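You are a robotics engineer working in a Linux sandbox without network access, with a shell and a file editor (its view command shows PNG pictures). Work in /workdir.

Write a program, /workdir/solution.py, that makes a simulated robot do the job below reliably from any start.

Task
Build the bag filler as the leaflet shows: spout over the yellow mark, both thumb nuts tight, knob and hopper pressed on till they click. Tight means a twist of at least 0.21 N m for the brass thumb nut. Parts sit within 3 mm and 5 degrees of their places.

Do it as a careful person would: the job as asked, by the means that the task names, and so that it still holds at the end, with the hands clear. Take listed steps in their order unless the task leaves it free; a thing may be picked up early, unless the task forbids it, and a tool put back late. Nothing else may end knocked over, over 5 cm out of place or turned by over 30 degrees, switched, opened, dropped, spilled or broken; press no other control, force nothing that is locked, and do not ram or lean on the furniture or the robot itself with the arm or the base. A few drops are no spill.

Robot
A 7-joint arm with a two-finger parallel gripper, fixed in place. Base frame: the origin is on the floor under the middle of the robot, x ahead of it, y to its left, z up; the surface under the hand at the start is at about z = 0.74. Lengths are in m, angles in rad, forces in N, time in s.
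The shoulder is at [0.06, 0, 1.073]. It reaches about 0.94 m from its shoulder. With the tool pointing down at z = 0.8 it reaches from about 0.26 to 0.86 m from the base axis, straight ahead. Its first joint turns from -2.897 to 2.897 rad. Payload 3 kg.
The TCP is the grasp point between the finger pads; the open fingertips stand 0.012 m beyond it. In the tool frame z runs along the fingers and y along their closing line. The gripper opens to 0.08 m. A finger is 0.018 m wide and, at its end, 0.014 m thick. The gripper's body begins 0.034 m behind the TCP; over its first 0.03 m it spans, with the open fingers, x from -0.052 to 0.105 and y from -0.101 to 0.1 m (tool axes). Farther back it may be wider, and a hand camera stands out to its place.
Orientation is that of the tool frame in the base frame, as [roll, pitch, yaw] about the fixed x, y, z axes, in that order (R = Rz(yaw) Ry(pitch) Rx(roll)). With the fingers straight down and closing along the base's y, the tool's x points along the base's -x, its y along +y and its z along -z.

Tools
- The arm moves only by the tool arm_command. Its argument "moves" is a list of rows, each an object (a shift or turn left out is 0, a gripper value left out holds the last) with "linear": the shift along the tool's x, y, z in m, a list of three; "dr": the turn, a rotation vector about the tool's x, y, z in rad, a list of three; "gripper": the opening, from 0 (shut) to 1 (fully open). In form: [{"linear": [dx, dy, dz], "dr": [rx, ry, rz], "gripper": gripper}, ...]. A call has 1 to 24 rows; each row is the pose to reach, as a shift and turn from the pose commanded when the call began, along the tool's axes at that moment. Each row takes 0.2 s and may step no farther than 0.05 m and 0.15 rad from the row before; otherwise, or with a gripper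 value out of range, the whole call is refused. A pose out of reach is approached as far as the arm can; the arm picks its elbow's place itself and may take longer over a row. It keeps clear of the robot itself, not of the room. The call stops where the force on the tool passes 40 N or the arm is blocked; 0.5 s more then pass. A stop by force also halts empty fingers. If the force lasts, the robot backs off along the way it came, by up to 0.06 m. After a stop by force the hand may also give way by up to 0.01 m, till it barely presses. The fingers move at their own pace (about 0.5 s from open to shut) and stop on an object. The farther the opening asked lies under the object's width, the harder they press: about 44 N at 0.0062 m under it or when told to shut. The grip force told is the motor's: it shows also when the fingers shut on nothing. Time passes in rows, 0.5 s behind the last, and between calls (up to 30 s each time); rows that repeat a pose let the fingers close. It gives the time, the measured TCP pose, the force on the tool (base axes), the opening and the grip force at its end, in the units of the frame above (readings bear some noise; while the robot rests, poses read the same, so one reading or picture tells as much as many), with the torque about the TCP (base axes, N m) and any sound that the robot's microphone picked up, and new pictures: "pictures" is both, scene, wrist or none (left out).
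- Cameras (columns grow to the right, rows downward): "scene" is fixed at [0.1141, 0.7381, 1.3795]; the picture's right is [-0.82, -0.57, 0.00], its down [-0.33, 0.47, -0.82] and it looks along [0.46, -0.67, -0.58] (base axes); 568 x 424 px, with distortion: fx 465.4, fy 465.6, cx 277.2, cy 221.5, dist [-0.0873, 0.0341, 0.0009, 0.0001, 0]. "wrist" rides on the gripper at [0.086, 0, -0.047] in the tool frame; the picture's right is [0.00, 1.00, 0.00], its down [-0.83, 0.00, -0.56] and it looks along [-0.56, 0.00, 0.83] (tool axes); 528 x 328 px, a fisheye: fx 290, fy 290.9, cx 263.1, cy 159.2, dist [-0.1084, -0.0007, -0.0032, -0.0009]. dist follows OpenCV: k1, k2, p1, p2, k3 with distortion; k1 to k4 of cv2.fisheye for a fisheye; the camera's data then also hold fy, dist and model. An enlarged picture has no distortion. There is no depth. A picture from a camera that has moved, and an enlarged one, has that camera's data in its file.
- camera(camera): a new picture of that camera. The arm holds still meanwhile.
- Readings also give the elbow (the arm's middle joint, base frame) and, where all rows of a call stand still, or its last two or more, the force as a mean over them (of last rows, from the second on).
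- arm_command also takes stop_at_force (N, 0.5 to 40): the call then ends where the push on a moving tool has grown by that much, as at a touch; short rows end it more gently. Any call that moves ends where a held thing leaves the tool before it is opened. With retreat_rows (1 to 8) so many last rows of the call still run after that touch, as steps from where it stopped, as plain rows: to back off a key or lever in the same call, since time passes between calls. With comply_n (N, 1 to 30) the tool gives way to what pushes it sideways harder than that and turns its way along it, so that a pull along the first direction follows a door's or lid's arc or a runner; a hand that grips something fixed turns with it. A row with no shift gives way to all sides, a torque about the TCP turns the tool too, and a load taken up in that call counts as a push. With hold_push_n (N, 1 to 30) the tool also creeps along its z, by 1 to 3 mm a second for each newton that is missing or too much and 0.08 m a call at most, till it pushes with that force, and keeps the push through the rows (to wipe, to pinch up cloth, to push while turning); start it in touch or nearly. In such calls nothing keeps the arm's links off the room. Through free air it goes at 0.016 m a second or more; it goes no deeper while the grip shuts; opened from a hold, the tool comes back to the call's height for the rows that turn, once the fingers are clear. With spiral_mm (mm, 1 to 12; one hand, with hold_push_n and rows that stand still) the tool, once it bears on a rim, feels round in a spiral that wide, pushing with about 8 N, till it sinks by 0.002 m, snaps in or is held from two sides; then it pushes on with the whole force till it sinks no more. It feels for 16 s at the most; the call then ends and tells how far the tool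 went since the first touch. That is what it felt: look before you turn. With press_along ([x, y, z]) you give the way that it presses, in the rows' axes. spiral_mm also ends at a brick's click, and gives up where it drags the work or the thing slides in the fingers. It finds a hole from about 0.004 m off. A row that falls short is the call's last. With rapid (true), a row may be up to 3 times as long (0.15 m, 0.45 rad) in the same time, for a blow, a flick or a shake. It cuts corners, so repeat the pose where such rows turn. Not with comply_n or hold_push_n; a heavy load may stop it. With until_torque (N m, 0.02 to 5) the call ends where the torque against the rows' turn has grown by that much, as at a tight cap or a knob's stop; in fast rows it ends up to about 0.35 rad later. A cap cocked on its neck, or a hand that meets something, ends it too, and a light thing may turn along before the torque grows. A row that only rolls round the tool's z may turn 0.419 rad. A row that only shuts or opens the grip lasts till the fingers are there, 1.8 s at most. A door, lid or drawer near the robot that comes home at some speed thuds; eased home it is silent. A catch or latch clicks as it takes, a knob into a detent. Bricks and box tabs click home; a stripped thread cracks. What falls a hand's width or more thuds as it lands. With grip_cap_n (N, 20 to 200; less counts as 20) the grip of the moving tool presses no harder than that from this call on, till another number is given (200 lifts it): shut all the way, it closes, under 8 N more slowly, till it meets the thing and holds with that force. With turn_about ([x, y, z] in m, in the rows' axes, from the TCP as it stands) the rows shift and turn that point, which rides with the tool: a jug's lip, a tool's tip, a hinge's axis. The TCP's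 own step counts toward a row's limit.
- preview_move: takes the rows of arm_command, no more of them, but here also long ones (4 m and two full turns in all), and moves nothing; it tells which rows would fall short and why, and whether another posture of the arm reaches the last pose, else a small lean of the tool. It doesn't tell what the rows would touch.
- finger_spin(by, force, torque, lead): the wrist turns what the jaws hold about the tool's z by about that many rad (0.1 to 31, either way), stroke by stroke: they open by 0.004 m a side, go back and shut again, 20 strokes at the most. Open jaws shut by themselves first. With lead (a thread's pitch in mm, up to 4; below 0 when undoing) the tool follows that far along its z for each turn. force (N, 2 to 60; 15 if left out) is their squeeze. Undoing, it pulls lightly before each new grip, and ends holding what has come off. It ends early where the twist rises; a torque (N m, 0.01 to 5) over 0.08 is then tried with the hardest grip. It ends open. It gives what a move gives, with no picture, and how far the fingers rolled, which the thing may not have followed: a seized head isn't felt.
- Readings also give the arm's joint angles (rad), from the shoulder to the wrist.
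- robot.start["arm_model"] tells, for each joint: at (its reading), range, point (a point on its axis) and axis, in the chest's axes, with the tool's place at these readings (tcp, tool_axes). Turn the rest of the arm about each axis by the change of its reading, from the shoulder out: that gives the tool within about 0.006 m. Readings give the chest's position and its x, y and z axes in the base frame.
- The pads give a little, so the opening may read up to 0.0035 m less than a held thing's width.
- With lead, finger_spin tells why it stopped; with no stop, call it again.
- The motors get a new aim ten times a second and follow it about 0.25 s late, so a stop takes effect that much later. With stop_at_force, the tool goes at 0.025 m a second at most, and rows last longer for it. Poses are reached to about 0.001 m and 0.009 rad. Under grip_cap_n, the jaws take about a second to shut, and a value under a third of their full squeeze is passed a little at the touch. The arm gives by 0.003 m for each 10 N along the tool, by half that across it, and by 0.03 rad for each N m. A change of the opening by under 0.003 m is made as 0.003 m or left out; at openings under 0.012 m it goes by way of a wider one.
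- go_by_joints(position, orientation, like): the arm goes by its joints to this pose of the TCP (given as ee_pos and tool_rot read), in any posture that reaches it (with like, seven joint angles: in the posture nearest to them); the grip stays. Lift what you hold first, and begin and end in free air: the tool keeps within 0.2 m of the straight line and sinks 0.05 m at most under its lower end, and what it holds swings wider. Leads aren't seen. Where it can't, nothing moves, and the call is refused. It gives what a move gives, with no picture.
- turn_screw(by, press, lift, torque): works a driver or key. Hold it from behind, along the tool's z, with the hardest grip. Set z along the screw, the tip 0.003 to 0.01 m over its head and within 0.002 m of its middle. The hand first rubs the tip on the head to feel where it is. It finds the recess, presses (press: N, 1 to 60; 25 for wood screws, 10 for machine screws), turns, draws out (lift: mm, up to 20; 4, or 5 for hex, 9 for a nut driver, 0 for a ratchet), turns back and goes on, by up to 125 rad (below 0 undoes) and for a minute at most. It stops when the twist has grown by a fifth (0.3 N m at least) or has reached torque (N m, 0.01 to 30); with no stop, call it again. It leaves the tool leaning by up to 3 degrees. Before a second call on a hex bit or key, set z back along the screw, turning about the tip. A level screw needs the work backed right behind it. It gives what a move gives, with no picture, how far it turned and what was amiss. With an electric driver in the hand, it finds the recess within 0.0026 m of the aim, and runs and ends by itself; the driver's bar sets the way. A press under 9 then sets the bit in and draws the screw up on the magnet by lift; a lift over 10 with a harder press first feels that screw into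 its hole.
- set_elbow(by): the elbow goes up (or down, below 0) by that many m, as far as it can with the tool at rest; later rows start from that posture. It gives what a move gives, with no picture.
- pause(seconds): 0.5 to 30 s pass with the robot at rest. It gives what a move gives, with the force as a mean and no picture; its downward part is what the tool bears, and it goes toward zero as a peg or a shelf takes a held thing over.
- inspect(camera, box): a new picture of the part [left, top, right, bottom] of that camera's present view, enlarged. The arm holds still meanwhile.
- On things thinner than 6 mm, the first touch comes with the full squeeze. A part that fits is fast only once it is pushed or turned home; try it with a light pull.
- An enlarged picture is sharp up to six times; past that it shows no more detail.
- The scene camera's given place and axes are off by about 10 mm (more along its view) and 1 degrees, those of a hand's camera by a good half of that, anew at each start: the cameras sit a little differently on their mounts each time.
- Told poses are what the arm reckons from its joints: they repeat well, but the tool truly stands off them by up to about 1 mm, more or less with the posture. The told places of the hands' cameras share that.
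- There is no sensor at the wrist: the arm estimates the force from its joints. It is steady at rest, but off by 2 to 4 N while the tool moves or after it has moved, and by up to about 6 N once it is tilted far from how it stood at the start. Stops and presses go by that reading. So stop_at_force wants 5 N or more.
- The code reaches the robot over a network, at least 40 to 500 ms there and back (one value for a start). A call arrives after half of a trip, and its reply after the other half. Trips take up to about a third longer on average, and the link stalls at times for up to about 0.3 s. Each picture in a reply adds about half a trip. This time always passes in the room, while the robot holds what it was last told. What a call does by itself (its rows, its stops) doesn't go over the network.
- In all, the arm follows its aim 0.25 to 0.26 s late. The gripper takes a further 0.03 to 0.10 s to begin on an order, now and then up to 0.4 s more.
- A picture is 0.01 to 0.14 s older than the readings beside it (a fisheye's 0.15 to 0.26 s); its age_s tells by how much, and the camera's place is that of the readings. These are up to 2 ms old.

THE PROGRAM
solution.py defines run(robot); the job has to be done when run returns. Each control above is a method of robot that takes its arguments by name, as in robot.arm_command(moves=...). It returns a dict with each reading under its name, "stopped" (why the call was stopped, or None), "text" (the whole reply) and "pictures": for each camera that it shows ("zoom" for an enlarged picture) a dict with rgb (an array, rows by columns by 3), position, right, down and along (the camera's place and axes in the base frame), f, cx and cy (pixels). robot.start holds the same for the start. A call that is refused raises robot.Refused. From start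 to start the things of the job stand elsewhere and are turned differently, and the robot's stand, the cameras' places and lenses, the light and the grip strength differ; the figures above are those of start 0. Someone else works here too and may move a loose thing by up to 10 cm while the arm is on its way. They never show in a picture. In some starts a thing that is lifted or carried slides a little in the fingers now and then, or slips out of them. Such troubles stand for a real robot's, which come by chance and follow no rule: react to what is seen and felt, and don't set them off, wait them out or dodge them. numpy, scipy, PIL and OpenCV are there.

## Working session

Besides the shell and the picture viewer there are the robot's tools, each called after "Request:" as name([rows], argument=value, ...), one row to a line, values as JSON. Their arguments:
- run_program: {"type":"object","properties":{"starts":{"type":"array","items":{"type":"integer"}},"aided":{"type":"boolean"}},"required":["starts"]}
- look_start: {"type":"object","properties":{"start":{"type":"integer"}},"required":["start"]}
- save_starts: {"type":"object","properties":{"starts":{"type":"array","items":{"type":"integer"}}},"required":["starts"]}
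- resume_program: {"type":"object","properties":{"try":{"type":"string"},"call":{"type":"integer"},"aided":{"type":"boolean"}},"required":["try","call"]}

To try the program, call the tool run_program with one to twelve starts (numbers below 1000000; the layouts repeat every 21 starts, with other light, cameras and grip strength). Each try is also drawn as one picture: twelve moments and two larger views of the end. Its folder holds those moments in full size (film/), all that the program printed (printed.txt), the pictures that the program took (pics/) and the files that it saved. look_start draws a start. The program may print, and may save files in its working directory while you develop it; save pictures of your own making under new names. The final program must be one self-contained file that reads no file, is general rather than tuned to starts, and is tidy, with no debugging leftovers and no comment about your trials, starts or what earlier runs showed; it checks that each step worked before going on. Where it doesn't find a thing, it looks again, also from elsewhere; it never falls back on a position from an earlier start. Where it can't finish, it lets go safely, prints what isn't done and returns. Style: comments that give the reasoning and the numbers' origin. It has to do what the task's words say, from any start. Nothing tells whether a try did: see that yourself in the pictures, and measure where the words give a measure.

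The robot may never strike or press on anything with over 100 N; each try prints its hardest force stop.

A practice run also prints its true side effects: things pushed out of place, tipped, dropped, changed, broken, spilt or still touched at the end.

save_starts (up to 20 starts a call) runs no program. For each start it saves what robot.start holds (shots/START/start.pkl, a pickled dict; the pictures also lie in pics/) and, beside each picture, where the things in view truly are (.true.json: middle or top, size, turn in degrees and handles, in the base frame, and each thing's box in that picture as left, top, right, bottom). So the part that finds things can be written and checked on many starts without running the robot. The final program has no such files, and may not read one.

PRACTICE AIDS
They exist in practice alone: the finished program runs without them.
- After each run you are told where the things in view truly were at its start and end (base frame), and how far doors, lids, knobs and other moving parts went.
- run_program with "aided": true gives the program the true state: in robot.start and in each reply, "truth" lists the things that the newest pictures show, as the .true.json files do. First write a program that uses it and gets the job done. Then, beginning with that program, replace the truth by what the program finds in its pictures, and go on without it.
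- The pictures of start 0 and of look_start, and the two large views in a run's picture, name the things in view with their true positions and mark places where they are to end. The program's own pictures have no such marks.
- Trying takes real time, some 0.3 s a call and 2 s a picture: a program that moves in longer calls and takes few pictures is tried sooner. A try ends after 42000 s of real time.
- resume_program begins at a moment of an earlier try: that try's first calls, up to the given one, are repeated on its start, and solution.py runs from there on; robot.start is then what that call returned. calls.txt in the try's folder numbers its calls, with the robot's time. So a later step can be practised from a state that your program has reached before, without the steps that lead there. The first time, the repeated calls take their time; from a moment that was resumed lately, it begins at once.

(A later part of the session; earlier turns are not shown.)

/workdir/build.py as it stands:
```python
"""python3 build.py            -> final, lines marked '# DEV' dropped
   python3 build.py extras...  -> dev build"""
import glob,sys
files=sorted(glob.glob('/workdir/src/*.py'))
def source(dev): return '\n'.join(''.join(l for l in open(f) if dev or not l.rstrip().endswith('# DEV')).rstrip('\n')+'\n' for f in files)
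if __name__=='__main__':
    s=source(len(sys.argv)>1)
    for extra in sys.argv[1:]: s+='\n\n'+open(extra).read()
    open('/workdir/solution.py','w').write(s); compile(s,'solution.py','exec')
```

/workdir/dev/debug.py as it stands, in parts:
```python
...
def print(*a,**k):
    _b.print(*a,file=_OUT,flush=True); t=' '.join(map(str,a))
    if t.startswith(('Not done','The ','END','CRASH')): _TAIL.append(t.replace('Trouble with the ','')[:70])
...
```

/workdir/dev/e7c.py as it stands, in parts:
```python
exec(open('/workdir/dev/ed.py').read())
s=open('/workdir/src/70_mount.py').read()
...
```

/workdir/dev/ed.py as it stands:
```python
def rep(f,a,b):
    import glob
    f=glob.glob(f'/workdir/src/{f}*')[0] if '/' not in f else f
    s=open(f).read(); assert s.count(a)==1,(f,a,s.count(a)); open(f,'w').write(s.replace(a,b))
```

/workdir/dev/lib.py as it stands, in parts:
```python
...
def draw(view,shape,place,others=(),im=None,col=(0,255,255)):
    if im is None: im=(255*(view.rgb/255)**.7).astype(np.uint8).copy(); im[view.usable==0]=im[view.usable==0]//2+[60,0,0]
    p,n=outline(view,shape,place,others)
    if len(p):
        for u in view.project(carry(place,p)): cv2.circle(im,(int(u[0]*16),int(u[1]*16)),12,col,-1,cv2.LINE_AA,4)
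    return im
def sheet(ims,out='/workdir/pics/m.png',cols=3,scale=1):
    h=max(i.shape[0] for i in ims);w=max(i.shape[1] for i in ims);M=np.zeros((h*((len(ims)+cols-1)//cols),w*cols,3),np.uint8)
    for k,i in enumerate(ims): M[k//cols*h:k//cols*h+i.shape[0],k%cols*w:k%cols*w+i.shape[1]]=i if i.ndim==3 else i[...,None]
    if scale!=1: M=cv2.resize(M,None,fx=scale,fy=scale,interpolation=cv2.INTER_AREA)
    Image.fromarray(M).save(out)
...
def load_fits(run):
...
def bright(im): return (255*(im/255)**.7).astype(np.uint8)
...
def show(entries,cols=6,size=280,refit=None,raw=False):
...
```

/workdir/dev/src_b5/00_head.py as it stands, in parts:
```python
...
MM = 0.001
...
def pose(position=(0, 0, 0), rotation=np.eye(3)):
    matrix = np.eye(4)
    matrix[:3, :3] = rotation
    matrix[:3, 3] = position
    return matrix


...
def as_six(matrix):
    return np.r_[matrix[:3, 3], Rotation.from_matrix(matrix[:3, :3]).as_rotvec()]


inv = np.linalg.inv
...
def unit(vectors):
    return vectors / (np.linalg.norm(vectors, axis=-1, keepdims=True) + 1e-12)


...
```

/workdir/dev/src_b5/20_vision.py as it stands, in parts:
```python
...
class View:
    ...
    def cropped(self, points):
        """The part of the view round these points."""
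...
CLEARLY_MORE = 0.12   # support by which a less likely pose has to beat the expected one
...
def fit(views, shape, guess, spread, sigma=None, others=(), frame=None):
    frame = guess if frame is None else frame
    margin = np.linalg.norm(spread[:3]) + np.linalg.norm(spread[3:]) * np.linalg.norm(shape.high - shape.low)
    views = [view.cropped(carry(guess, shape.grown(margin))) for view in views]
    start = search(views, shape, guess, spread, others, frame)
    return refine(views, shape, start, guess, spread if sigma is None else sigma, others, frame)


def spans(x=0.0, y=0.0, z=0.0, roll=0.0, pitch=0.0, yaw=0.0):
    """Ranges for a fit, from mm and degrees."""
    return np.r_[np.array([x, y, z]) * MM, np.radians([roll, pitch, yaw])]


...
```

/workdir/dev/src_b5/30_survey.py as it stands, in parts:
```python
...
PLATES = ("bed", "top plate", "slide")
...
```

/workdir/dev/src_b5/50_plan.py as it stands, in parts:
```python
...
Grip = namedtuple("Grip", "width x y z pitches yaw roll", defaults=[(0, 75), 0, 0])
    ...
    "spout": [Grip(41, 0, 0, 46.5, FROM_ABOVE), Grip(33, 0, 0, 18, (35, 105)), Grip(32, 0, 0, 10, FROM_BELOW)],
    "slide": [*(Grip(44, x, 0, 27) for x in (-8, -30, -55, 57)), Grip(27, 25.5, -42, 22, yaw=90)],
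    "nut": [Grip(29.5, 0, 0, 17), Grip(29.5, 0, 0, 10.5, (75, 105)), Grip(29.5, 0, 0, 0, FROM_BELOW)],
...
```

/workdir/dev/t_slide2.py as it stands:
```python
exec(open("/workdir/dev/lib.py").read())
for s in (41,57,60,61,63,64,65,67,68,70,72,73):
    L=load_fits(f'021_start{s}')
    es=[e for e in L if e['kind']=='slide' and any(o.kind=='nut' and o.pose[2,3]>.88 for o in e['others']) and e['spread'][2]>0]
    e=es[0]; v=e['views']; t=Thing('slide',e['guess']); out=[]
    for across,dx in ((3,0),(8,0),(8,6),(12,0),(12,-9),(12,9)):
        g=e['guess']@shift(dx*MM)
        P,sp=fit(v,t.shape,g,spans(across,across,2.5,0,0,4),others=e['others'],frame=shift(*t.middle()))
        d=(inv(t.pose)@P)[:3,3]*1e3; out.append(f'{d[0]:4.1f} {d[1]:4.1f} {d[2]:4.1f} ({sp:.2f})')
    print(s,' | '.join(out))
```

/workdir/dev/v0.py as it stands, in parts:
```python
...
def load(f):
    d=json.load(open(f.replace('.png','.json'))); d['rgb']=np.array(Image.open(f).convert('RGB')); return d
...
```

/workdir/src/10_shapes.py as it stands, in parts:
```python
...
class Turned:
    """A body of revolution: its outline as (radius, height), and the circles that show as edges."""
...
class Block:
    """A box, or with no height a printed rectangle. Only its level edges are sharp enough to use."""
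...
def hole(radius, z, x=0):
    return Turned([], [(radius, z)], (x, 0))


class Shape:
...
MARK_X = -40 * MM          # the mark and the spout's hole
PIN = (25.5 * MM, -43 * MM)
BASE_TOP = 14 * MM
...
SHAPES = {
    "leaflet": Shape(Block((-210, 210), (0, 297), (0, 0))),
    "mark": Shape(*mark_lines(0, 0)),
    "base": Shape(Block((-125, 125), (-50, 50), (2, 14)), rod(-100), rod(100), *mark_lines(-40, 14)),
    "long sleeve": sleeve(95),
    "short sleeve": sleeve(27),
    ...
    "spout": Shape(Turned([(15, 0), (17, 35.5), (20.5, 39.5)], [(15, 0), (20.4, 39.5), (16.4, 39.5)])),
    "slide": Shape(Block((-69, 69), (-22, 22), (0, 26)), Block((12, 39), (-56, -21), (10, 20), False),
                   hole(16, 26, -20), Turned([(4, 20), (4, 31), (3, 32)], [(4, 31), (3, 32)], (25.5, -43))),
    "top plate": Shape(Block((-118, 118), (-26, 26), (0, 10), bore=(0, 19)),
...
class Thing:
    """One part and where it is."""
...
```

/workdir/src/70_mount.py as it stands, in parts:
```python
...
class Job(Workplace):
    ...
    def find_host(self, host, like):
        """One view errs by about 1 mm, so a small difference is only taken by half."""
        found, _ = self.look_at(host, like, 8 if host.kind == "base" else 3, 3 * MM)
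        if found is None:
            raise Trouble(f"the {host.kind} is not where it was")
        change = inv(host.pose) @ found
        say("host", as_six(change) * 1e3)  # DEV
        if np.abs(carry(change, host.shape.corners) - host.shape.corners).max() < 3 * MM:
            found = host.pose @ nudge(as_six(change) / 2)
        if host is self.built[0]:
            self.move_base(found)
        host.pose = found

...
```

```bash
cd /workdir && cat > dev/t_slide3.py <<'EOF'
exec(open("/workdir/dev/lib.py").read())
ims=[]
for s in (41,73,72):
    L=load_fits(f'021_start{s}')
    es=[e for e in L if e['kind']=='slide' and any(o.kind=='nut' and o.pose[2,3]>.88 for o in e['others']) and e['spread'][2]>0]
    e=es[0]; v=e['views'][0]; print(np.round(inv(e['guess'])[:3,:3]@v.pose[:3,2],2), v.size)
    k=1.3
    import copy as _c
    w=_c.copy(v); w.rgb=cv2.resize(v.rgb,None,fx=k,fy=k,interpolation=cv2.INTER_CUBIC); w.usable=cv2.resize(v.usable,w.rgb.shape[1::-1]); w.size=np.array(w.rgb.shape[1::-1]); w.focal=v.focal*k; w.centre=(v.centre+.5)*k-.5
    ims+= [bright(w.rgb), draw(w,SHAPES['slide'],e['guess'],e['others'])]
sheet(ims,cols=2)
EOF
OMP_NUM_THREADS=1 python3 dev/t_slide3.py
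```

```text
[-0.01  0.63 -0.78] [528 528]
[ 0.    0.57 -0.82] [528 528]
[-0.39 -0.41 -0.83] [528 528]
```

View /workdir/pics/m.png

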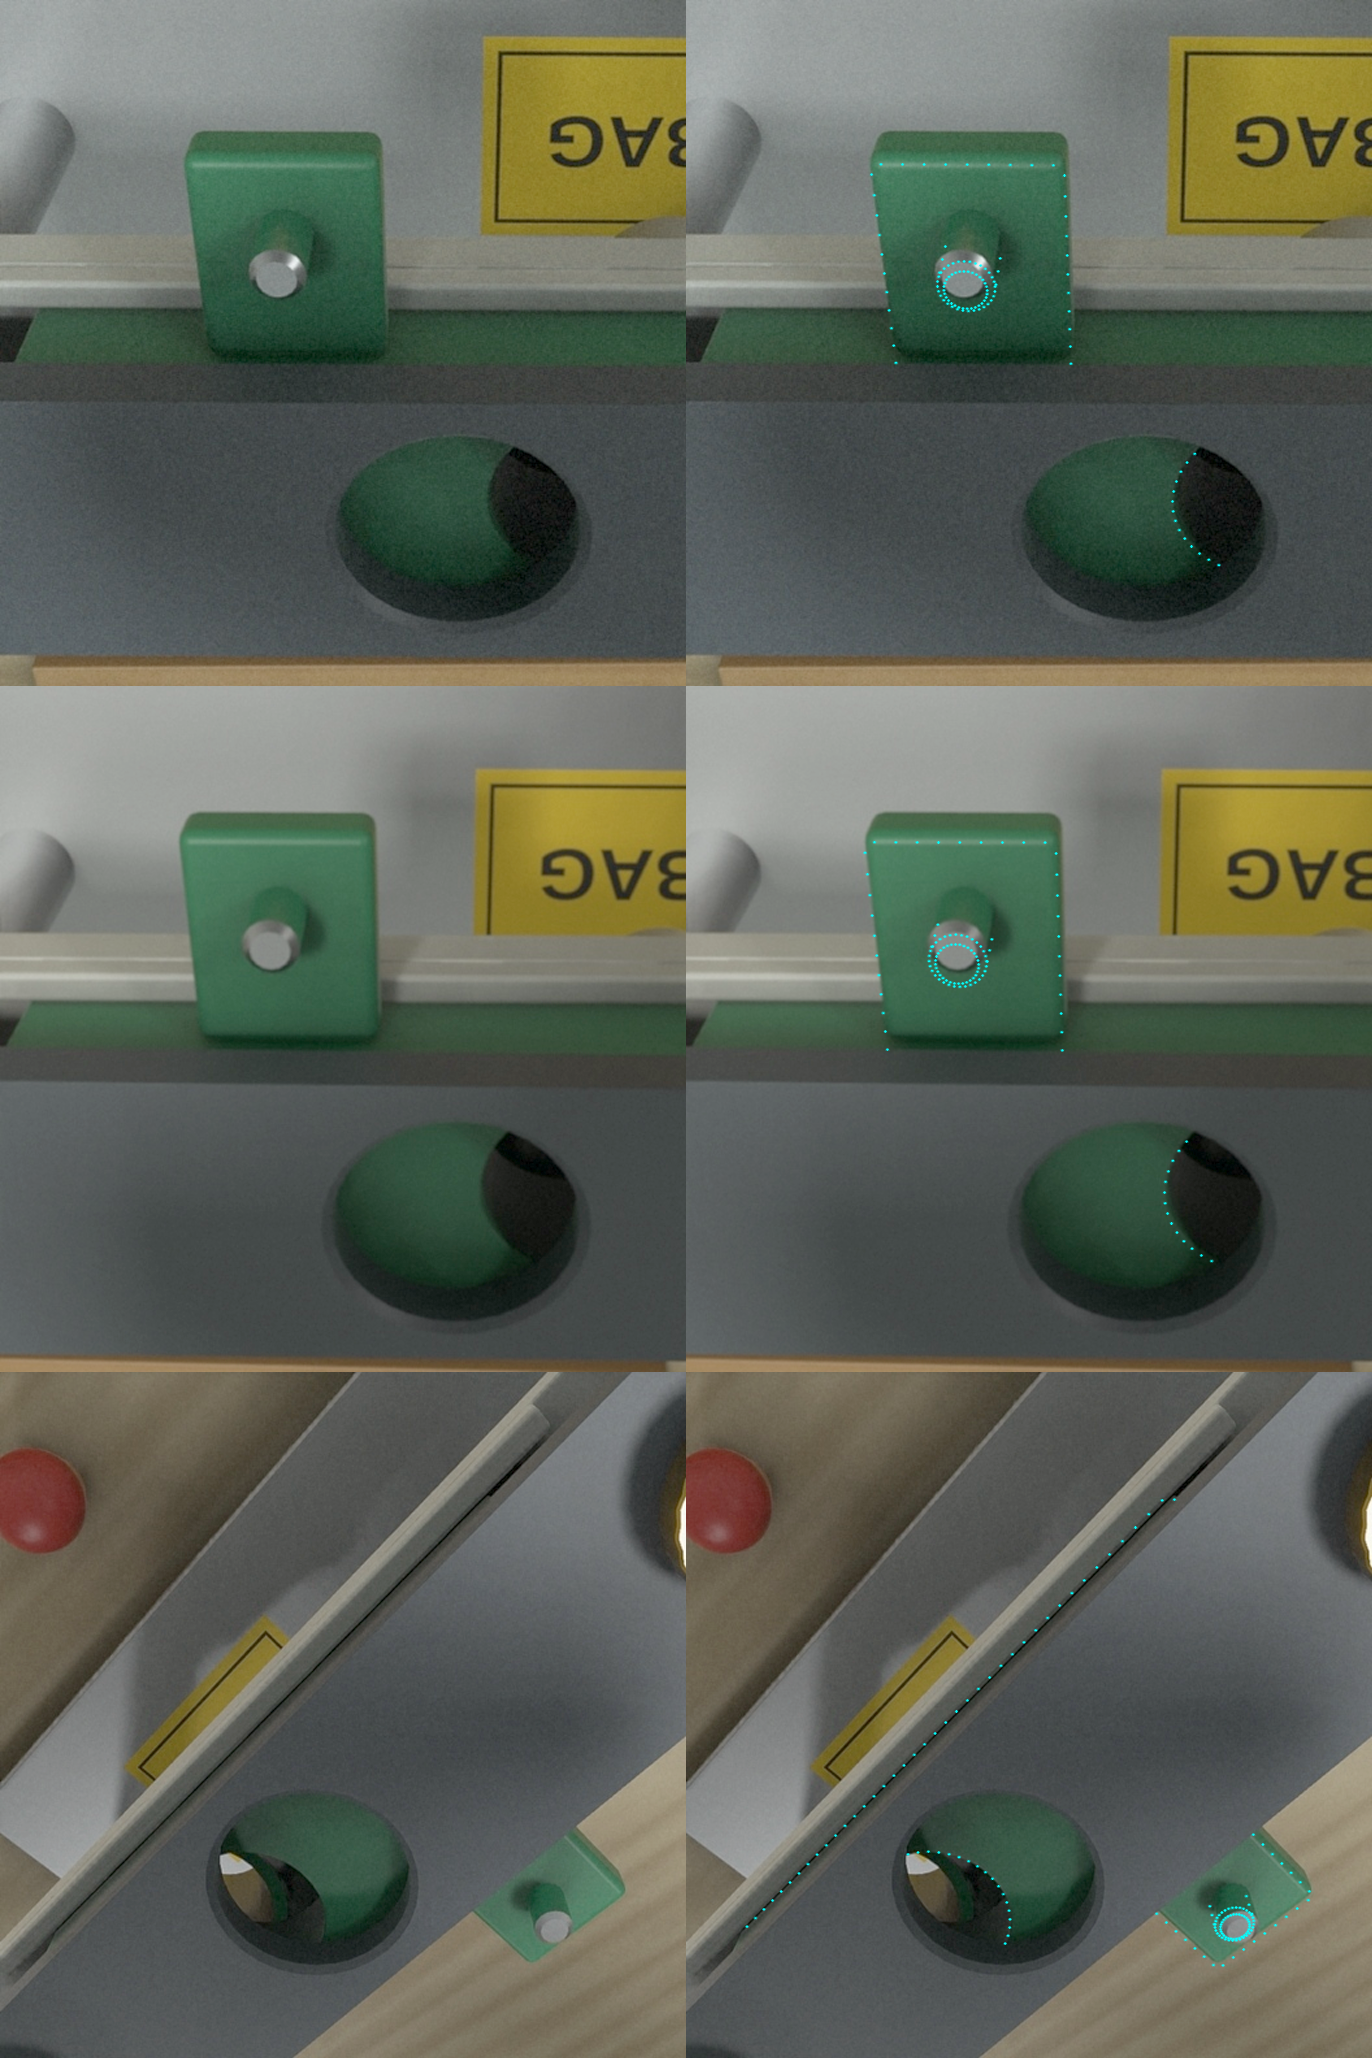

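```bash
cd /workdir && cat > dev/t_slide4.py <<'EOF'
exec(open("/workdir/dev/lib.py").read())
body=Shape(Block((-69, 69), (-22, 22), (0, 26)),hole(16, 26, -20))
tab=Thing('slide',np.eye(4)); tab.shape=Shape(Block((12, 39), (-56, -21), (8, 18), False))
V=[]
for s in (41,57,60,61,63,64,65,67,68,70,72,73):
    L=load_fits(f'021_start{s}')
    es=[e for e in L if e['kind']=='slide' and not any(o.kind=='nut' and o.pose[2,3]>.88 for o in e['others']) and e['spread'][2]>0 and e['support']>.6 and e['spread'][4]==0]
    for e in es:
        v=e['views'][0]
        if v.usable.mean()<.9: continue
        tab.pose=e['found']
        P,sp=fit([v],body,e['found'],spans(2,2,2,0,0,1),others=e['others']+[tab])
        v.pose=inv(P)@v.pose; V.append(v); print(s,np.round(unit(np.array([.0255,-.043,.03])-v.pose[:3,3]),1),round(sp,2),end=' ; ')
pickle.dump(V,open('/tmp/sv.pkl','wb'))
print()
b=Thing('slide',np.eye(4)); b.shape=body
pin=Shape(Turned([(4, 20), (4, 31), (3, 32)], [(4, 31), (3, 32)], (25.5, -43)))
V2=[v.cropped(np.array(list(itertools.product((0,.05),(-.07,-.015),(0,.04))))) for v in V]
P,sp=fit(V2,pin,np.eye(4),spans(2,2,4),others=[b]); print('pin',P[:3,3]*1e3,sp)
P,sp=fit(V2,tab.shape,np.eye(4),spans(2,2,4),others=[b]); print('tab',P[:3,3]*1e3,sp)
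EOF
OMP_NUM_THREADS=1 python3 dev/t_slide4.py
```

```text
41 [ 0.1  0.7 -0.7] 1.0 ; 57 [ 0.8 -0.1 -0.6] 0.96 ; 60 [-0.7 -0.1 -0.7] 0.92 ; 61 [-0.4 -0.3 -0.9] 1.0 ; 61 [-0.7 -0.1 -0.7] 0.92 ; 63 [ 0.7  0.4 -0.6] 0.98 ; 64 [-0.7 -0.1 -0.7] 0.93 ; 65 [-0.3 -0.5 -0.8] 0.99 ; 65 [-0.4 -0.7 -0.6] 1.0 ; 65 [-0.4 -0.7 -0.6] 0.98 ; 65 [-0.7 -0.1 -0.7] 0.96 ; 67 [ 0.1  0.7 -0.7] 1.0 ; 68 [-0.3 -0.5 -0.8] 0.97 ; 68 [-0.4 -0.7 -0.6] 1.0 ; 68 [-0.4 -0.7 -0.6] 0.96 ; 68 [-0.4 -0.7 -0.6] 0.97 ; 68 [-0.7 -0.1 -0.7] 0.92 ; 70 [-0.7 -0.1 -0.7] 0.93 ; 72 [-0.3 -0.5 -0.8] 1.0 ; 72 [-0.4 -0.7 -0.6] 1.0 ; 72 [-0.4 -0.7 -0.6] 0.98 ; 72 [-0.7 -0.1 -0.7] 0.92 ; 73 [-0.3 -0.7 -0.7] 0.96 ; 73 [-0.3 -0.7 -0.7] 0.92 ; 73 [-0.7 -0.1 -0.7] 0.98 ; 
pin [ 0.3498 -0.6795 -0.3473] 0.7995570321151716
tab [ 0.3778  0.6586 -0.1389] 0.7395565104779437
```

```bash
cd /workdir && python3 - <<'EOF'
import json
for s in (0,1,2):
  for t in json.load(open(f'shots/{s}/pics/000_scene.true.json'))['things']:
    if 'slide' in t['name']: print({k:v for k,v in t.items() if k!='box'})
EOF
cat > dev/t_slide5.py <<'EOF'
exec(open("/workdir/dev/lib.py").read())
V=pickle.load(open('/tmp/sv.pkl','rb'))
b=Thing('slide',np.eye(4)); b.shape=Shape(Block((-69, 69), (-22, 22), (0, 26)))
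V2=[v.cropped(np.array(list(itertools.product((0,.05),(-.07,-.015),(0,.04))))) for v in V]
for x0,x1,y1 in ((12,39,-56),(13,39,-55),(12.5,39.5,-55.5),(13,39,-55.5),(13.3,38.7,-55),(13,39,-54.5)):
    sh=Shape(Block((x0,x1),(y1,-21),(8,18),False)); P,sp=fit(V2,sh,np.eye(4),spans(1,1,1),others=[b]); print('tab',x0,x1,y1,P[:3,3]*1e3,round(sp,2))
for r,r2,c in ((4,3,1),(4,2.7,1.3),(3.8,2.6,1.2),(3.9,2.8,1.1),(4,2.5,1.5),(3.75,2.75,1)):
    sh=Shape(Turned([(r, 18), (r, 32-c), (r2, 32)], [(r, 32-c), (r2, 32)], (26, -43.5))); P,sp=fit(V2,sh,np.eye(4),spans(1,1,1),others=[b]); print('pin',r,r2,c,P[:3,3]*1e3,round(sp,2))
EOF
OMP_NUM_THREADS=1 python3 dev/t_slide5.py
```

```text
{'name': 'white slide bed', 'centre': [0.565, 0.345, 0.748], 'size': [0.236, 0.056, 0.016], 'yaw': -2.0, 'tilt': 0, 'foot_top_z': [0.74, 0.756]}
{'name': 'green portion slide', 'centre': [0.543, -0.084, 0.756], 'size': [0.139, 0.078, 0.032], 'yaw': -27.0, 'tilt': 0, 'foot_top_z': [0.74, 0.772]}
{'name': 'red slide knob', 'centre': [0.696, 0.093, 0.756], 'size': [0.027, 0.027, 0.032], 'yaw': 82.0, 'tilt': 0, 'foot_top_z': [0.74, 0.771]}
{'name': 'white slide bed', 'centre': [0.605, 0.436, 0.748], 'size': [0.236, 0.056, 0.016], 'yaw': -6.0, 'tilt': 0, 'foot_top_z': [0.74, 0.756]}
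{'name': 'green portion slide', 'centre': [0.598, 0.057, 0.756], 'size': [0.139, 0.078, 0.032], 'yaw': 179.0, 'tilt': 0, 'foot_top_z': [0.74, 0.771]}
{'name': 'red slide knob', 'centre': [0.346, 0.15, 0.756], 'size': [0.027, 0.027, 0.032], 'yaw': -16.0, 'tilt': 0, 'foot_top_z': [0.74, 0.771]}
{'name': 'white slide bed', 'centre': [0.265, 0.687, 0.748], 'size': [0.236, 0.056, 0.016], 'yaw': 43.0, 'tilt': 0, 'foot_top_z': [0.74, 0.756]}
{'name': 'green portion slide', 'centre': [0.538, 0.355, 0.756], 'size': [0.139, 0.078, 0.032], 'yaw': 52.0, 'tilt': 0, 'foot_top_z': [0.74, 0.771]}
{'name': 'red slide knob', 'centre': [0.308, 0.625, 0.756], 'size': [0.027, 0.027, 0.032], 'yaw': 118.0, 'tilt': 0, 'foot_top_z': [0.74, 0.771]}
tab 12 39 -56 [ 0.375   0.6565 -0.1404] 0.74
tab 13 39 -55 [-0.7298 -0.3073 -0.0415] 0.68
tab 12.5 39.5 -55.5 [-0.1218  0.1527 -0.1521] 0.74
tab 13 39 -55.5 [-0.5766  0.2393  0.1266] 0.7
tab 13.3 38.7 -55 [-1.1278 -0.4132 -0.3003] 0.73
tab 13 39 -54.5 [-0.8892 -0.8873 -0.2235] 0.71
pin 4 3 1 [-0.1527 -0.1817 -0.3483] 0.8
pin 4 2.7 1.3 [-0.1386 -0.1908 -0.1204] 0.83
pin 3.8 2.6 1.2 [-0.0969 -0.1552 -0.1282] 0.83
pin 3.9 2.8 1.1 [-0.1343 -0.1737 -0.2155] 0.83
pin 4 2.5 1.5 [-0.1405 -0.1873  0.0384] 0.81
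pin 3.75 2.75 1 [-0.0997 -0.1601 -0.2014] 0.83
```

```bash
cd /workdir && cat > dev/e7d.py <<'EOF'
exec(open('/workdir/dev/ed.py').read())
rep('10','''Block((12, 39), (-56, -21), (10, 20), False),
                   hole(16, 26, -20), Turned([(4, 20), (4, 31), (3, 32)], [(4, 31), (3, 32)], (25.5, -43))),''',
'''Block((12.4, 39.4), (-55.4, -21), (8, 18), False), hole(16, 26, -20),
                   Turned([(3.9, 18), (3.9, 30.6), (2.8, 31.7)], [(3.9, 30.6), (2.8, 31.7)], PIN / MM)),''')
rep('10','PIN = (25.5 * MM, -43 * MM)','PIN = np.array([25.9, -43.7]) * MM   # for the knob, on the slide\'s tab')
rep('50','Grip(27, 25.5, -42, 22, yaw=90)','Grip(27, 25.9, -42, 22, yaw=90)')
rep('70','''8 if host.kind == "base" else 3, 3 * MM)''','''8 if host.kind in ("base", "slide") else 3, 3 * MM)''')
EOF
python3 dev/e7d.py; OMP_NUM_THREADS=1 python3 dev/t_slide2.py
```

```text
41 -0.2 -1.6  1.3 (0.81) | -0.2 -1.7  1.4 (0.81) | -0.2 -1.7  1.4 (0.81) | -0.2 -1.7  1.4 (0.81) | -0.2 -1.7  1.4 (0.81) | -0.2 -1.7  1.4 (0.81)
57  0.0  1.4  0.3 (0.81) |  0.1  1.5  0.4 (0.82) |  0.1  1.5  0.4 (0.81) |  0.1  1.5  0.4 (0.82) |  0.1  1.4  0.4 (0.81) |  0.1  1.5  0.4 (0.81)
60 -0.5 -1.7  1.6 (0.84) | -0.5 -1.8  1.7 (0.84) | -0.5 -1.8  1.7 (0.85) | -0.5 -1.8  1.7 (0.85) | -0.5 -1.8  1.7 (0.85) | -0.5 -1.8  1.7 (0.85)
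61 -1.6 -1.4  0.9 (0.87) | -1.7 -1.4  1.1 (0.87) | -1.7 -1.4  1.0 (0.87) | -1.7 -1.4  1.1 (0.87) | -1.7 -1.4  1.1 (0.87) | -1.7 -1.4  1.1 (0.87)
63  0.3 -1.8  1.3 (0.85) |  0.3 -1.9  1.5 (0.85) |  0.3 -1.8  1.4 (0.85) |  0.3 -1.9  1.5 (0.85) |  0.3 -1.9  1.5 (0.85) |  0.3 -1.9  1.5 (0.85)
64  0.6 -0.3  1.0 (0.85) |  0.6 -0.3  1.0 (0.85) |  0.6 -0.3  1.0 (0.85) |  0.6 -0.3  1.0 (0.85) |  0.6 -0.3  1.0 (0.85) |  0.6 -0.3  1.0 (0.85)
65 -0.3 -1.9  0.7 (0.79) | -0.3 -2.0  0.9 (0.80) | -0.3 -1.9  0.9 (0.80) | -0.3 -2.0  0.9 (0.81) | -0.3 -2.0  0.9 (0.81) | -0.3 -2.0  0.9 (0.80)
67 -0.7 -1.2  1.5 (0.84) | -0.7 -1.2  1.6 (0.84) | -0.7 -1.2  1.6 (0.84) | -0.7 -1.2  1.6 (0.84) | -0.7 -1.2  1.6 (0.84) | -0.7 -1.2  1.6 (0.84)
68 -1.8 -1.4  0.6 (0.78) | -1.9 -2.0  1.2 (0.76) | -1.9 -2.0  1.2 (0.77) | -1.9 -2.0  1.2 (0.76) | -1.9 -2.0  1.2 (0.75) | -1.9 -1.9  1.1 (0.77)
70  0.4  0.3  0.3 (0.86) |  0.5  0.4  0.3 (0.86) |  0.5  0.4  0.3 (0.86) |  0.5  0.4  0.3 (0.86) |  0.6  0.7  0.9 (0.85) |  0.6  0.7  1.0 (0.85)
72  0.8  0.5  2.2 (0.87) |  0.8  0.5  2.2 (0.87) |  0.8  0.5  2.2 (0.86) |  0.8  0.5  2.2 (0.87) |  0.8  0.5  2.2 (0.87) |  0.8  0.5  2.2 (0.86)
73 -0.5 -2.0  1.7 (0.87) | -0.5 -2.1  1.9 (0.87) | -0.5 -2.1  1.9 (0.87) | -0.5 -2.1  1.9 (0.87) | -0.5 -2.1  2.0 (0.87) | -0.5 -2.1  1.9 (0.87)
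```

```bash
cd /workdir && for s in 41 57 60 61 63 64 65 67 68 70 72 73; do awk -v s=$s '/^[A-Z]+.* call/{k=$1 $2} /^   (first|slide) /{ if ($(NF-1)>2.5) print s,k,$0 }' runs/021_start$s/log.txt; done | cut -c1-150; cat dev/t_inhand*.py 2>/dev/null | head -40; ls dev
```

```text
41 SPOUTcall    slide [-0.9 0.0 -0.1 0.0 -226.3 -0.0] 0.567 12.3 #48
41 SPOUTcall    slide [2.8 0.3 -0.4 -0.0 -81.3 0.0] 0.951 2.96 #51
61 LONGSLEEVE    first [-3.0 -0.6 1.5 0.0 8.1 -0.0] 0.881 3.45 #18
61 SLIDEcall    slide [0.9 -0.3 1.1 -0.0 -109.6 -0.0] 0.783 12 #92
61 KNOBcall    first [2.4 -0.2 -1.4 0.0 -49.5 0.0] 0.923 3.49 #146
63 TOPPLATE    slide [-7.5 -0.0 3.8 -0.0 8.6 -1.4] 0.73 8.9 #93
63 KNOBcall    slide [2.8 0.3 -1.1 -0.0 -73.2 0.0] 0.885 3.95 #150
64 SPOUTcall    slide [-1.7 0.4 -0.2 -0.0 150.8 -0.0] 0.69 6.51 #45
64 TOPPLATE    first [0.7 -0.1 0.1 0.0 1.5 -20.5] 0.922 3.72 #96
65 KNOBcall    slide [2.6 -0.0 -0.4 0.0 -19.5 -0.0] 0.829 2.85 #141
67 SLIDEcall    slide [-0.7 -0.2 0.5 -0.0 72.8 3.4] 0.888 5.42 #89
67 KNOBcall    first [1.6 0.5 -1.3 -0.0 -35.6 -0.0] 0.854 2.73 #143
67 LIDcall    slide [-0.1 0.5 3.2 -0.0 2.4 0.0] 0.67 3.36 #170
70 LONGSLEEVE    first [-2.3 -0.2 1.4 -0.0 20.0 0.0] 0.665 2.9 #18
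70 LIDcall    slide [0.5 0.0 0.4 -0.0 40.1 0.0] 0.63 2.85 #163
72 SLIDEcall    slide [0.2 0.9 0.3 -0.0 69.5 2.9] 0.376 9.31 #84
72 KNOBcall    slide [2.2 -0.0 -1.1 -0.0 -23.9 0.0] 0.733 2.7 #148
a.txt
b.txt
cal.pkl
cal0.py
cal1.py
cal2.py
closeups.pkl
debug.py
e7a.py
e7b.py
e7c.py
e7d.py
ed.py
id_0.pkl
id_12.pkl
inject.py
lib.py
m0.npy
meas.py
meas2.py
r117.py
src_b1
src_b2
src_b3
src_b4
src_b5
stats.py
t3.py
t_cal.py
t_cal2.py
t_cal3.py
t_cal4.py
t_col.py
t_dbg.py
t_fall.py
t_hand.py
t_id.py
t_id2.py
t_knob.py
t_mock.py
t_plan.py
t_post.py
t_prof.py
t_reach.py
t_s.py
t_shapes.py
t_slide2.py
t_slide3.py
t_slide4.py
t_slide5.py
t_state.py
t_surv.py
t_surv2.py
t_world.py
t_x.py
t_x2.py
t_y.py
v0.py
w0.pkl
w10.pkl
w12.pkl
w13.pkl
w14.pkl
w15.pkl
w17.pkl
w18.pkl
w22.pkl
w23.pkl
w24.pkl
w25.pkl
w26.pkl
w27.pkl
w28.pkl
w3.pkl
w31.pkl
w33.pkl
w35.pkl
w37.pkl
w39.pkl
w4.pkl
w5.pkl
w8.pkl
world0.pkl
world10.pkl
world12.pkl
world13.pkl
world14.pkl
world15.pkl
world17.pkl
world18.pkl
world3.pkl
world4.pkl
world5.pkl
world8.pkl
x_aided.py
x_elbow.py
x_hand.py
x_nut.py
```

```bash
cd /workdir && cat > dev/t_ladder.py <<'EOF'
exec(open("/workdir/dev/lib.py").read())
def old(views,kind,P,tool):
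    sh=SHAPES[kind]; twist=.7*(kind in PLATES)
    found,support=fit(views,sh,P,spans(1.5,1,1.5,yaw=twist),spans(.5,.5,.5,pitch=.2,yaw=twist),frame=tool); first=(found,support)
    R={}
    for key in ((1.5,6),(6,6),(16,16)): R[key]=fit(views,sh,P,spans(key[0],1,key[1],pitch=key[1],yaw=twist),frame=tool)
    for key in ((6,6),(16,16)):
        if R[key][1]>support+CLEARLY_MORE: found,support=R[key]
    o=(found,support); found,support=first
    for key in R:
        if R[key][1]>support+CLEARLY_MORE: found,support=R[key]
    m=(found,support)
    if found is not first[0]:
        other,rival=fit(views,sh,found,spans(4,1,4,pitch=4,yaw=twist),frame=tool)
        if rival>support+CLEARLY_MORE/2: found,support=other,rival
    return first,o,m,(found,support)
for r in sys.argv[1:]:
    L=load_fits(r); n=0
    for i,e in enumerate(L):
        if e['sigma'] is not None and abs(e['spread'][0]-.0015)<1e-9 and abs(e['sigma'][0]-.0005)<1e-9:
            tool=e['frame']; res=old(e['views'],e['kind'],e['guess'],tool); n+=1
            if any(x[0] is not res[0][0] for x in res):
                f=lambda x:('-' if x[0] is res[0][0] else str(np.round((as_six(inv(tool)@x[0]@inv(e['guess'])@tool)*[1e3,1e3,1e3,57,57,57])[[0,2,4]],1)))+f' {x[1]:.2f}'
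                print(r[-2:],i,e['kind'],f(res[0]),'| old',f(res[1]),'| mid',f(res[2]) if res[2][0] is not res[1][0] else '=','| new',f(res[3]) if res[3][0] is not res[2][0] else '=',flush=True)
EOF
(OMP_NUM_THREADS=1 python3 dev/t_ladder.py 021_start{41,57,60,61,63,64} > /tmp/a.txt &  OMP_NUM_THREADS=1 python3 dev/t_ladder.py 021_start{65,67,68,70,72,73} > /tmp/b.txt; wait); cat /tmp/a.txt /tmp/b.txt
```

```text
41 43 spout - 0.55 | old [ 0.4 -0.5 -1.9] 0.86 | mid [ 0.3 -0.4 -1.9] 0.86 | new =
41 46 spout - 0.33 | old [ -0.9  -0.1 -12.9] 0.58 | mid = | new [  2.1  -0.4 -17.4] 0.96
41 49 spout - 0.55 | old [ 2.8 -0.4 -4.6] 0.94 | mid [ 2.7 -0.4 -4.6] 0.93 | new =
41 64 short sleeve - 0.69 | old [ 1.3 -0.4 -1. ] 0.93 | mid [ 1.1 -0.3 -0.9] 0.93 | new =
41 76 short sleeve - 0.72 | old [ 1.4 -0.1 -1.2] 0.90 | mid [ 1.2  0.  -1. ] 0.95 | new =
57 55 short sleeve - 0.84 | old [-0.3 -0.1 -0.8] 0.97 | mid [-0.3 -0.1 -0.8] 0.97 | new =
57 136 knob - 0.82 | old [-0.2  0.9 -0.8] 0.95 | mid = | new =
60 67 short sleeve - 0.72 | old [ 0.3  0.1 -1.5] 0.92 | mid [ 0.3  0.1 -1.5] 0.90 | new =
61 58 short sleeve - 0.81 | old [-0.1 -0.1 -0.8] 0.96 | mid [-0.  -0.1 -0.8] 0.96 | new =
61 78 short sleeve - 0.82 | old [-0.1 -0.3 -1.2] 0.97 | mid [-0.  -0.3 -1.2] 0.97 | new =
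61 90 slide - 0.42 | old [ 0.8  1.1 -6.2] 0.87 | mid [ 0.8  1.1 -6.2] 0.87 | new =
63 91 top plate - 0.50 | old [-7.5  3.8  0.5] 0.72 | mid [-1.8  1.1  1.2] 0.82 | new =
63 148 knob - 0.76 | old [ 1.9 -0.3 -4.2] 0.88 | mid = | new =
64 43 spout - 0.36 | old [-1.  -0.6  9.2] 0.71 | mid = | new =
64 58 short sleeve - 0.78 | old [ 1.3 -0.2 -0.7] 0.99 | mid [ 1.2 -0.1 -0.7] 0.98 | new =
64 70 short sleeve - 0.69 | old [-0.5  0.4 -1.1] 0.89 | mid [-0.5  0.4 -1.1] 0.89 | new =
65 139 knob - 0.74 | old [ 1.8  0.4 -1.6] 0.88 | mid [1.1 0.5 0.5] 0.90 | new =
65 142 knob - 0.75 | old [-0.8  0.7 -1.8] 0.88 | mid [-0.4  0.5 -3. ] 0.90 | new =
67 55 short sleeve - 0.72 | old [ 0.2 -0.1 -1.1] 0.92 | mid [ 0.2 -0.1 -1.1] 0.92 | new =
67 87 slide - 0.56 | old [-1.6  0.4  4.6] 0.87 | mid [-1.3  0.3  4.7] 0.88 | new =
67 168 lid - 0.42 | old [-0.1  3.1 -0.1] 0.66 | mid [-0.1  3.1 -0.1] 0.66 | new =
68 70 short sleeve - 0.73 | old [ 0.8 -0.5  0.7] 0.87 | mid [ 0.7 -0.5  0.7] 0.87 | new =
70 56 short sleeve - 0.84 | old [ 0.6  0.5 -0.6] 0.99 | mid [ 0.5  0.5 -0.6] 0.99 | new =
72 55 short sleeve - 0.71 | old [ 1.3  0.2 -1.2] 0.90 | mid [ 1.1  0.3 -1. ] 0.90 | new =
72 72 short sleeve - 0.76 | old [ 0.5  0.5 -1.5] 0.97 | mid [ 0.5  0.5 -1.4] 0.96 | new =
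72 82 slide - 0.24 | old [0.2 0.2 4. ] 0.37 | mid [0.2 0.3 4. ] 0.37 | new [-2.9  3.2  8.2] 0.44
72 146 knob - 0.70 | old [ 1.3 -0.5  0.2] 0.84 | mid [ 1.3 -0.5  0.3] 0.84 | new =
73 70 short sleeve - 0.71 | old [-1.1  1.4 -0.1] 1.00 | mid [-0.9  1.4 -1.4] 1.00 | new =
73 73 short sleeve - 0.50 | old [ 2.5 -0.6  0.3] 1.00 | mid [ 1.8 -0.7  3.9] 1.00 | new =
```

```bash
cd /workdir && cat > /tmp/v.py <<'EOF'
exec(open("/workdir/dev/lib.py").read())
es=[]
for r,idx in (('021_start64',(42,45,48)),('021_start72',(81,84,87))):
    L=load_fits(r); es+=[(r,i,L[i]) for i in idx]
show(es,cols=3,size=420)
EOF
OMP_NUM_THREADS=1 python3 /tmp/v.py; awk '/^SLIDE/{f=1} /^TOP/{f=0} f' runs/021_start72/log.txt | cut -c1-200;  awk '/^SPOUT/{f=1} /^SHORT/{f=0} f' runs/021_start64/log.txt | cut -c1-200
```

```text
SLIDE call 223 sim 445 cpu 130 real 2343
   aside slide [423.1 248.4] [-10.4 15.6 -10.4] 8.54e-07 0 0 4.7 #76
   hover [0.1 0.6 -0.4] 0.899 0.74 1.48e-06 #77
   grip 46.5 35.3 [-0.6 0.1 5.3] [0.2 0.4 -0.7 2.7 0.0 -5.4] #78
   first [-0.0 1.1 0.6 -0.0 3.6 0.8] 0.805 1.42 #81
   slide [0.2 0.9 0.3 -0.0 69.5 2.9] 0.376 9.31 #84
Trouble with the slide: the slide is no longer as it was gripped.
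     > 241 arm_command stopped in row 14: FORCE
     > 242 arm_command stopped in row 3: FORCE
SURVEY call 280 sim 560 cpu 195 real 2725 [-6.6 0.3 3.3 0.9 8.1 3.3] top[616 465 745]r1.6 sli[390 283 756]r1.4 hop[777 -100 779]r1.7 lid[527 -232 756]r1.8 nut[530 -10 748]r1.8 nut[465 97 748]r1.8 kno[
SLIDE call 280 sim 560 cpu 195 real 2725
   plan 0.264 [-0.0 -0.0] 0 344 [-30.0 0.0 27.0] 0 #84
   look bed [-0.5 1.2 -0.2 -0.0 -0.0 -1.3] 0.94 #85
   host [-0.4 1.2 -0.0 -0.0 -0.0 -1.3] #86
   hover [-0.7 1.2 0.1] 0.803 0.74 0 #87
   grip 44.5 35.3 [1.6 0.4 1.5] [0.2 -0.2 -0.6 -0.6 -5.0 -6.8] #88
   first [-0.2 -0.5 0.5 0.0 0.3 11.6] 0.805 1.37 #91
   slide [0.3 0.6 0.0 0.0 -1.5 0.3] 0.775 0.708 #94
   down [-0.1 -0.2 0.0] [0.5 1.3 3.3] #94
   look slide [1.6 -0.6 0.6 0.0 -0.0 -5.7] 0.735 #95
   check [0.7 -0.5 0.0 0.0 -0.0 -5.8] #96
SPOUT call 133 sim 318 cpu 95 real 1594
   plan 2.99 [30.0 30.0] 12.8 637 [0.0 0.0 46.5] 0 #35
   look bed [0.7 -0.1 -0.6 0.0 0.0 0.1] 0.943 #36
   host [0.8 -0.1 -0.0 0.0 0.0 0.1] #37
   hover [0.0 -0.3 0.0] 0.911 0.74 0 #38
   grip 39.1 36.6 [2.9 -1.1 0.1] [-0.5 -0.3 -0.2 5.1 -1.6 -6.1] #39
   first [-0.2 -0.5 0.1 -0.0 1.8 -0.0] 0.764 0.577 #42
   slide [-1.7 0.4 -0.2 -0.0 150.8 -0.0] 0.69 6.51 #45
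   slide [0.0 -0.1 0.3 -0.0 1.6 -0.0] 0.674 0.38 #48
   down [0.7 0.4 12.7] [0.6 0.1 0.1] #48
   look spout [0.4 -0.3 0.6 0.0 0.0 -0.0] 0.758 #49
   check [0.7 0.5 0.0 0.0 0.0 -0.0] #50
```

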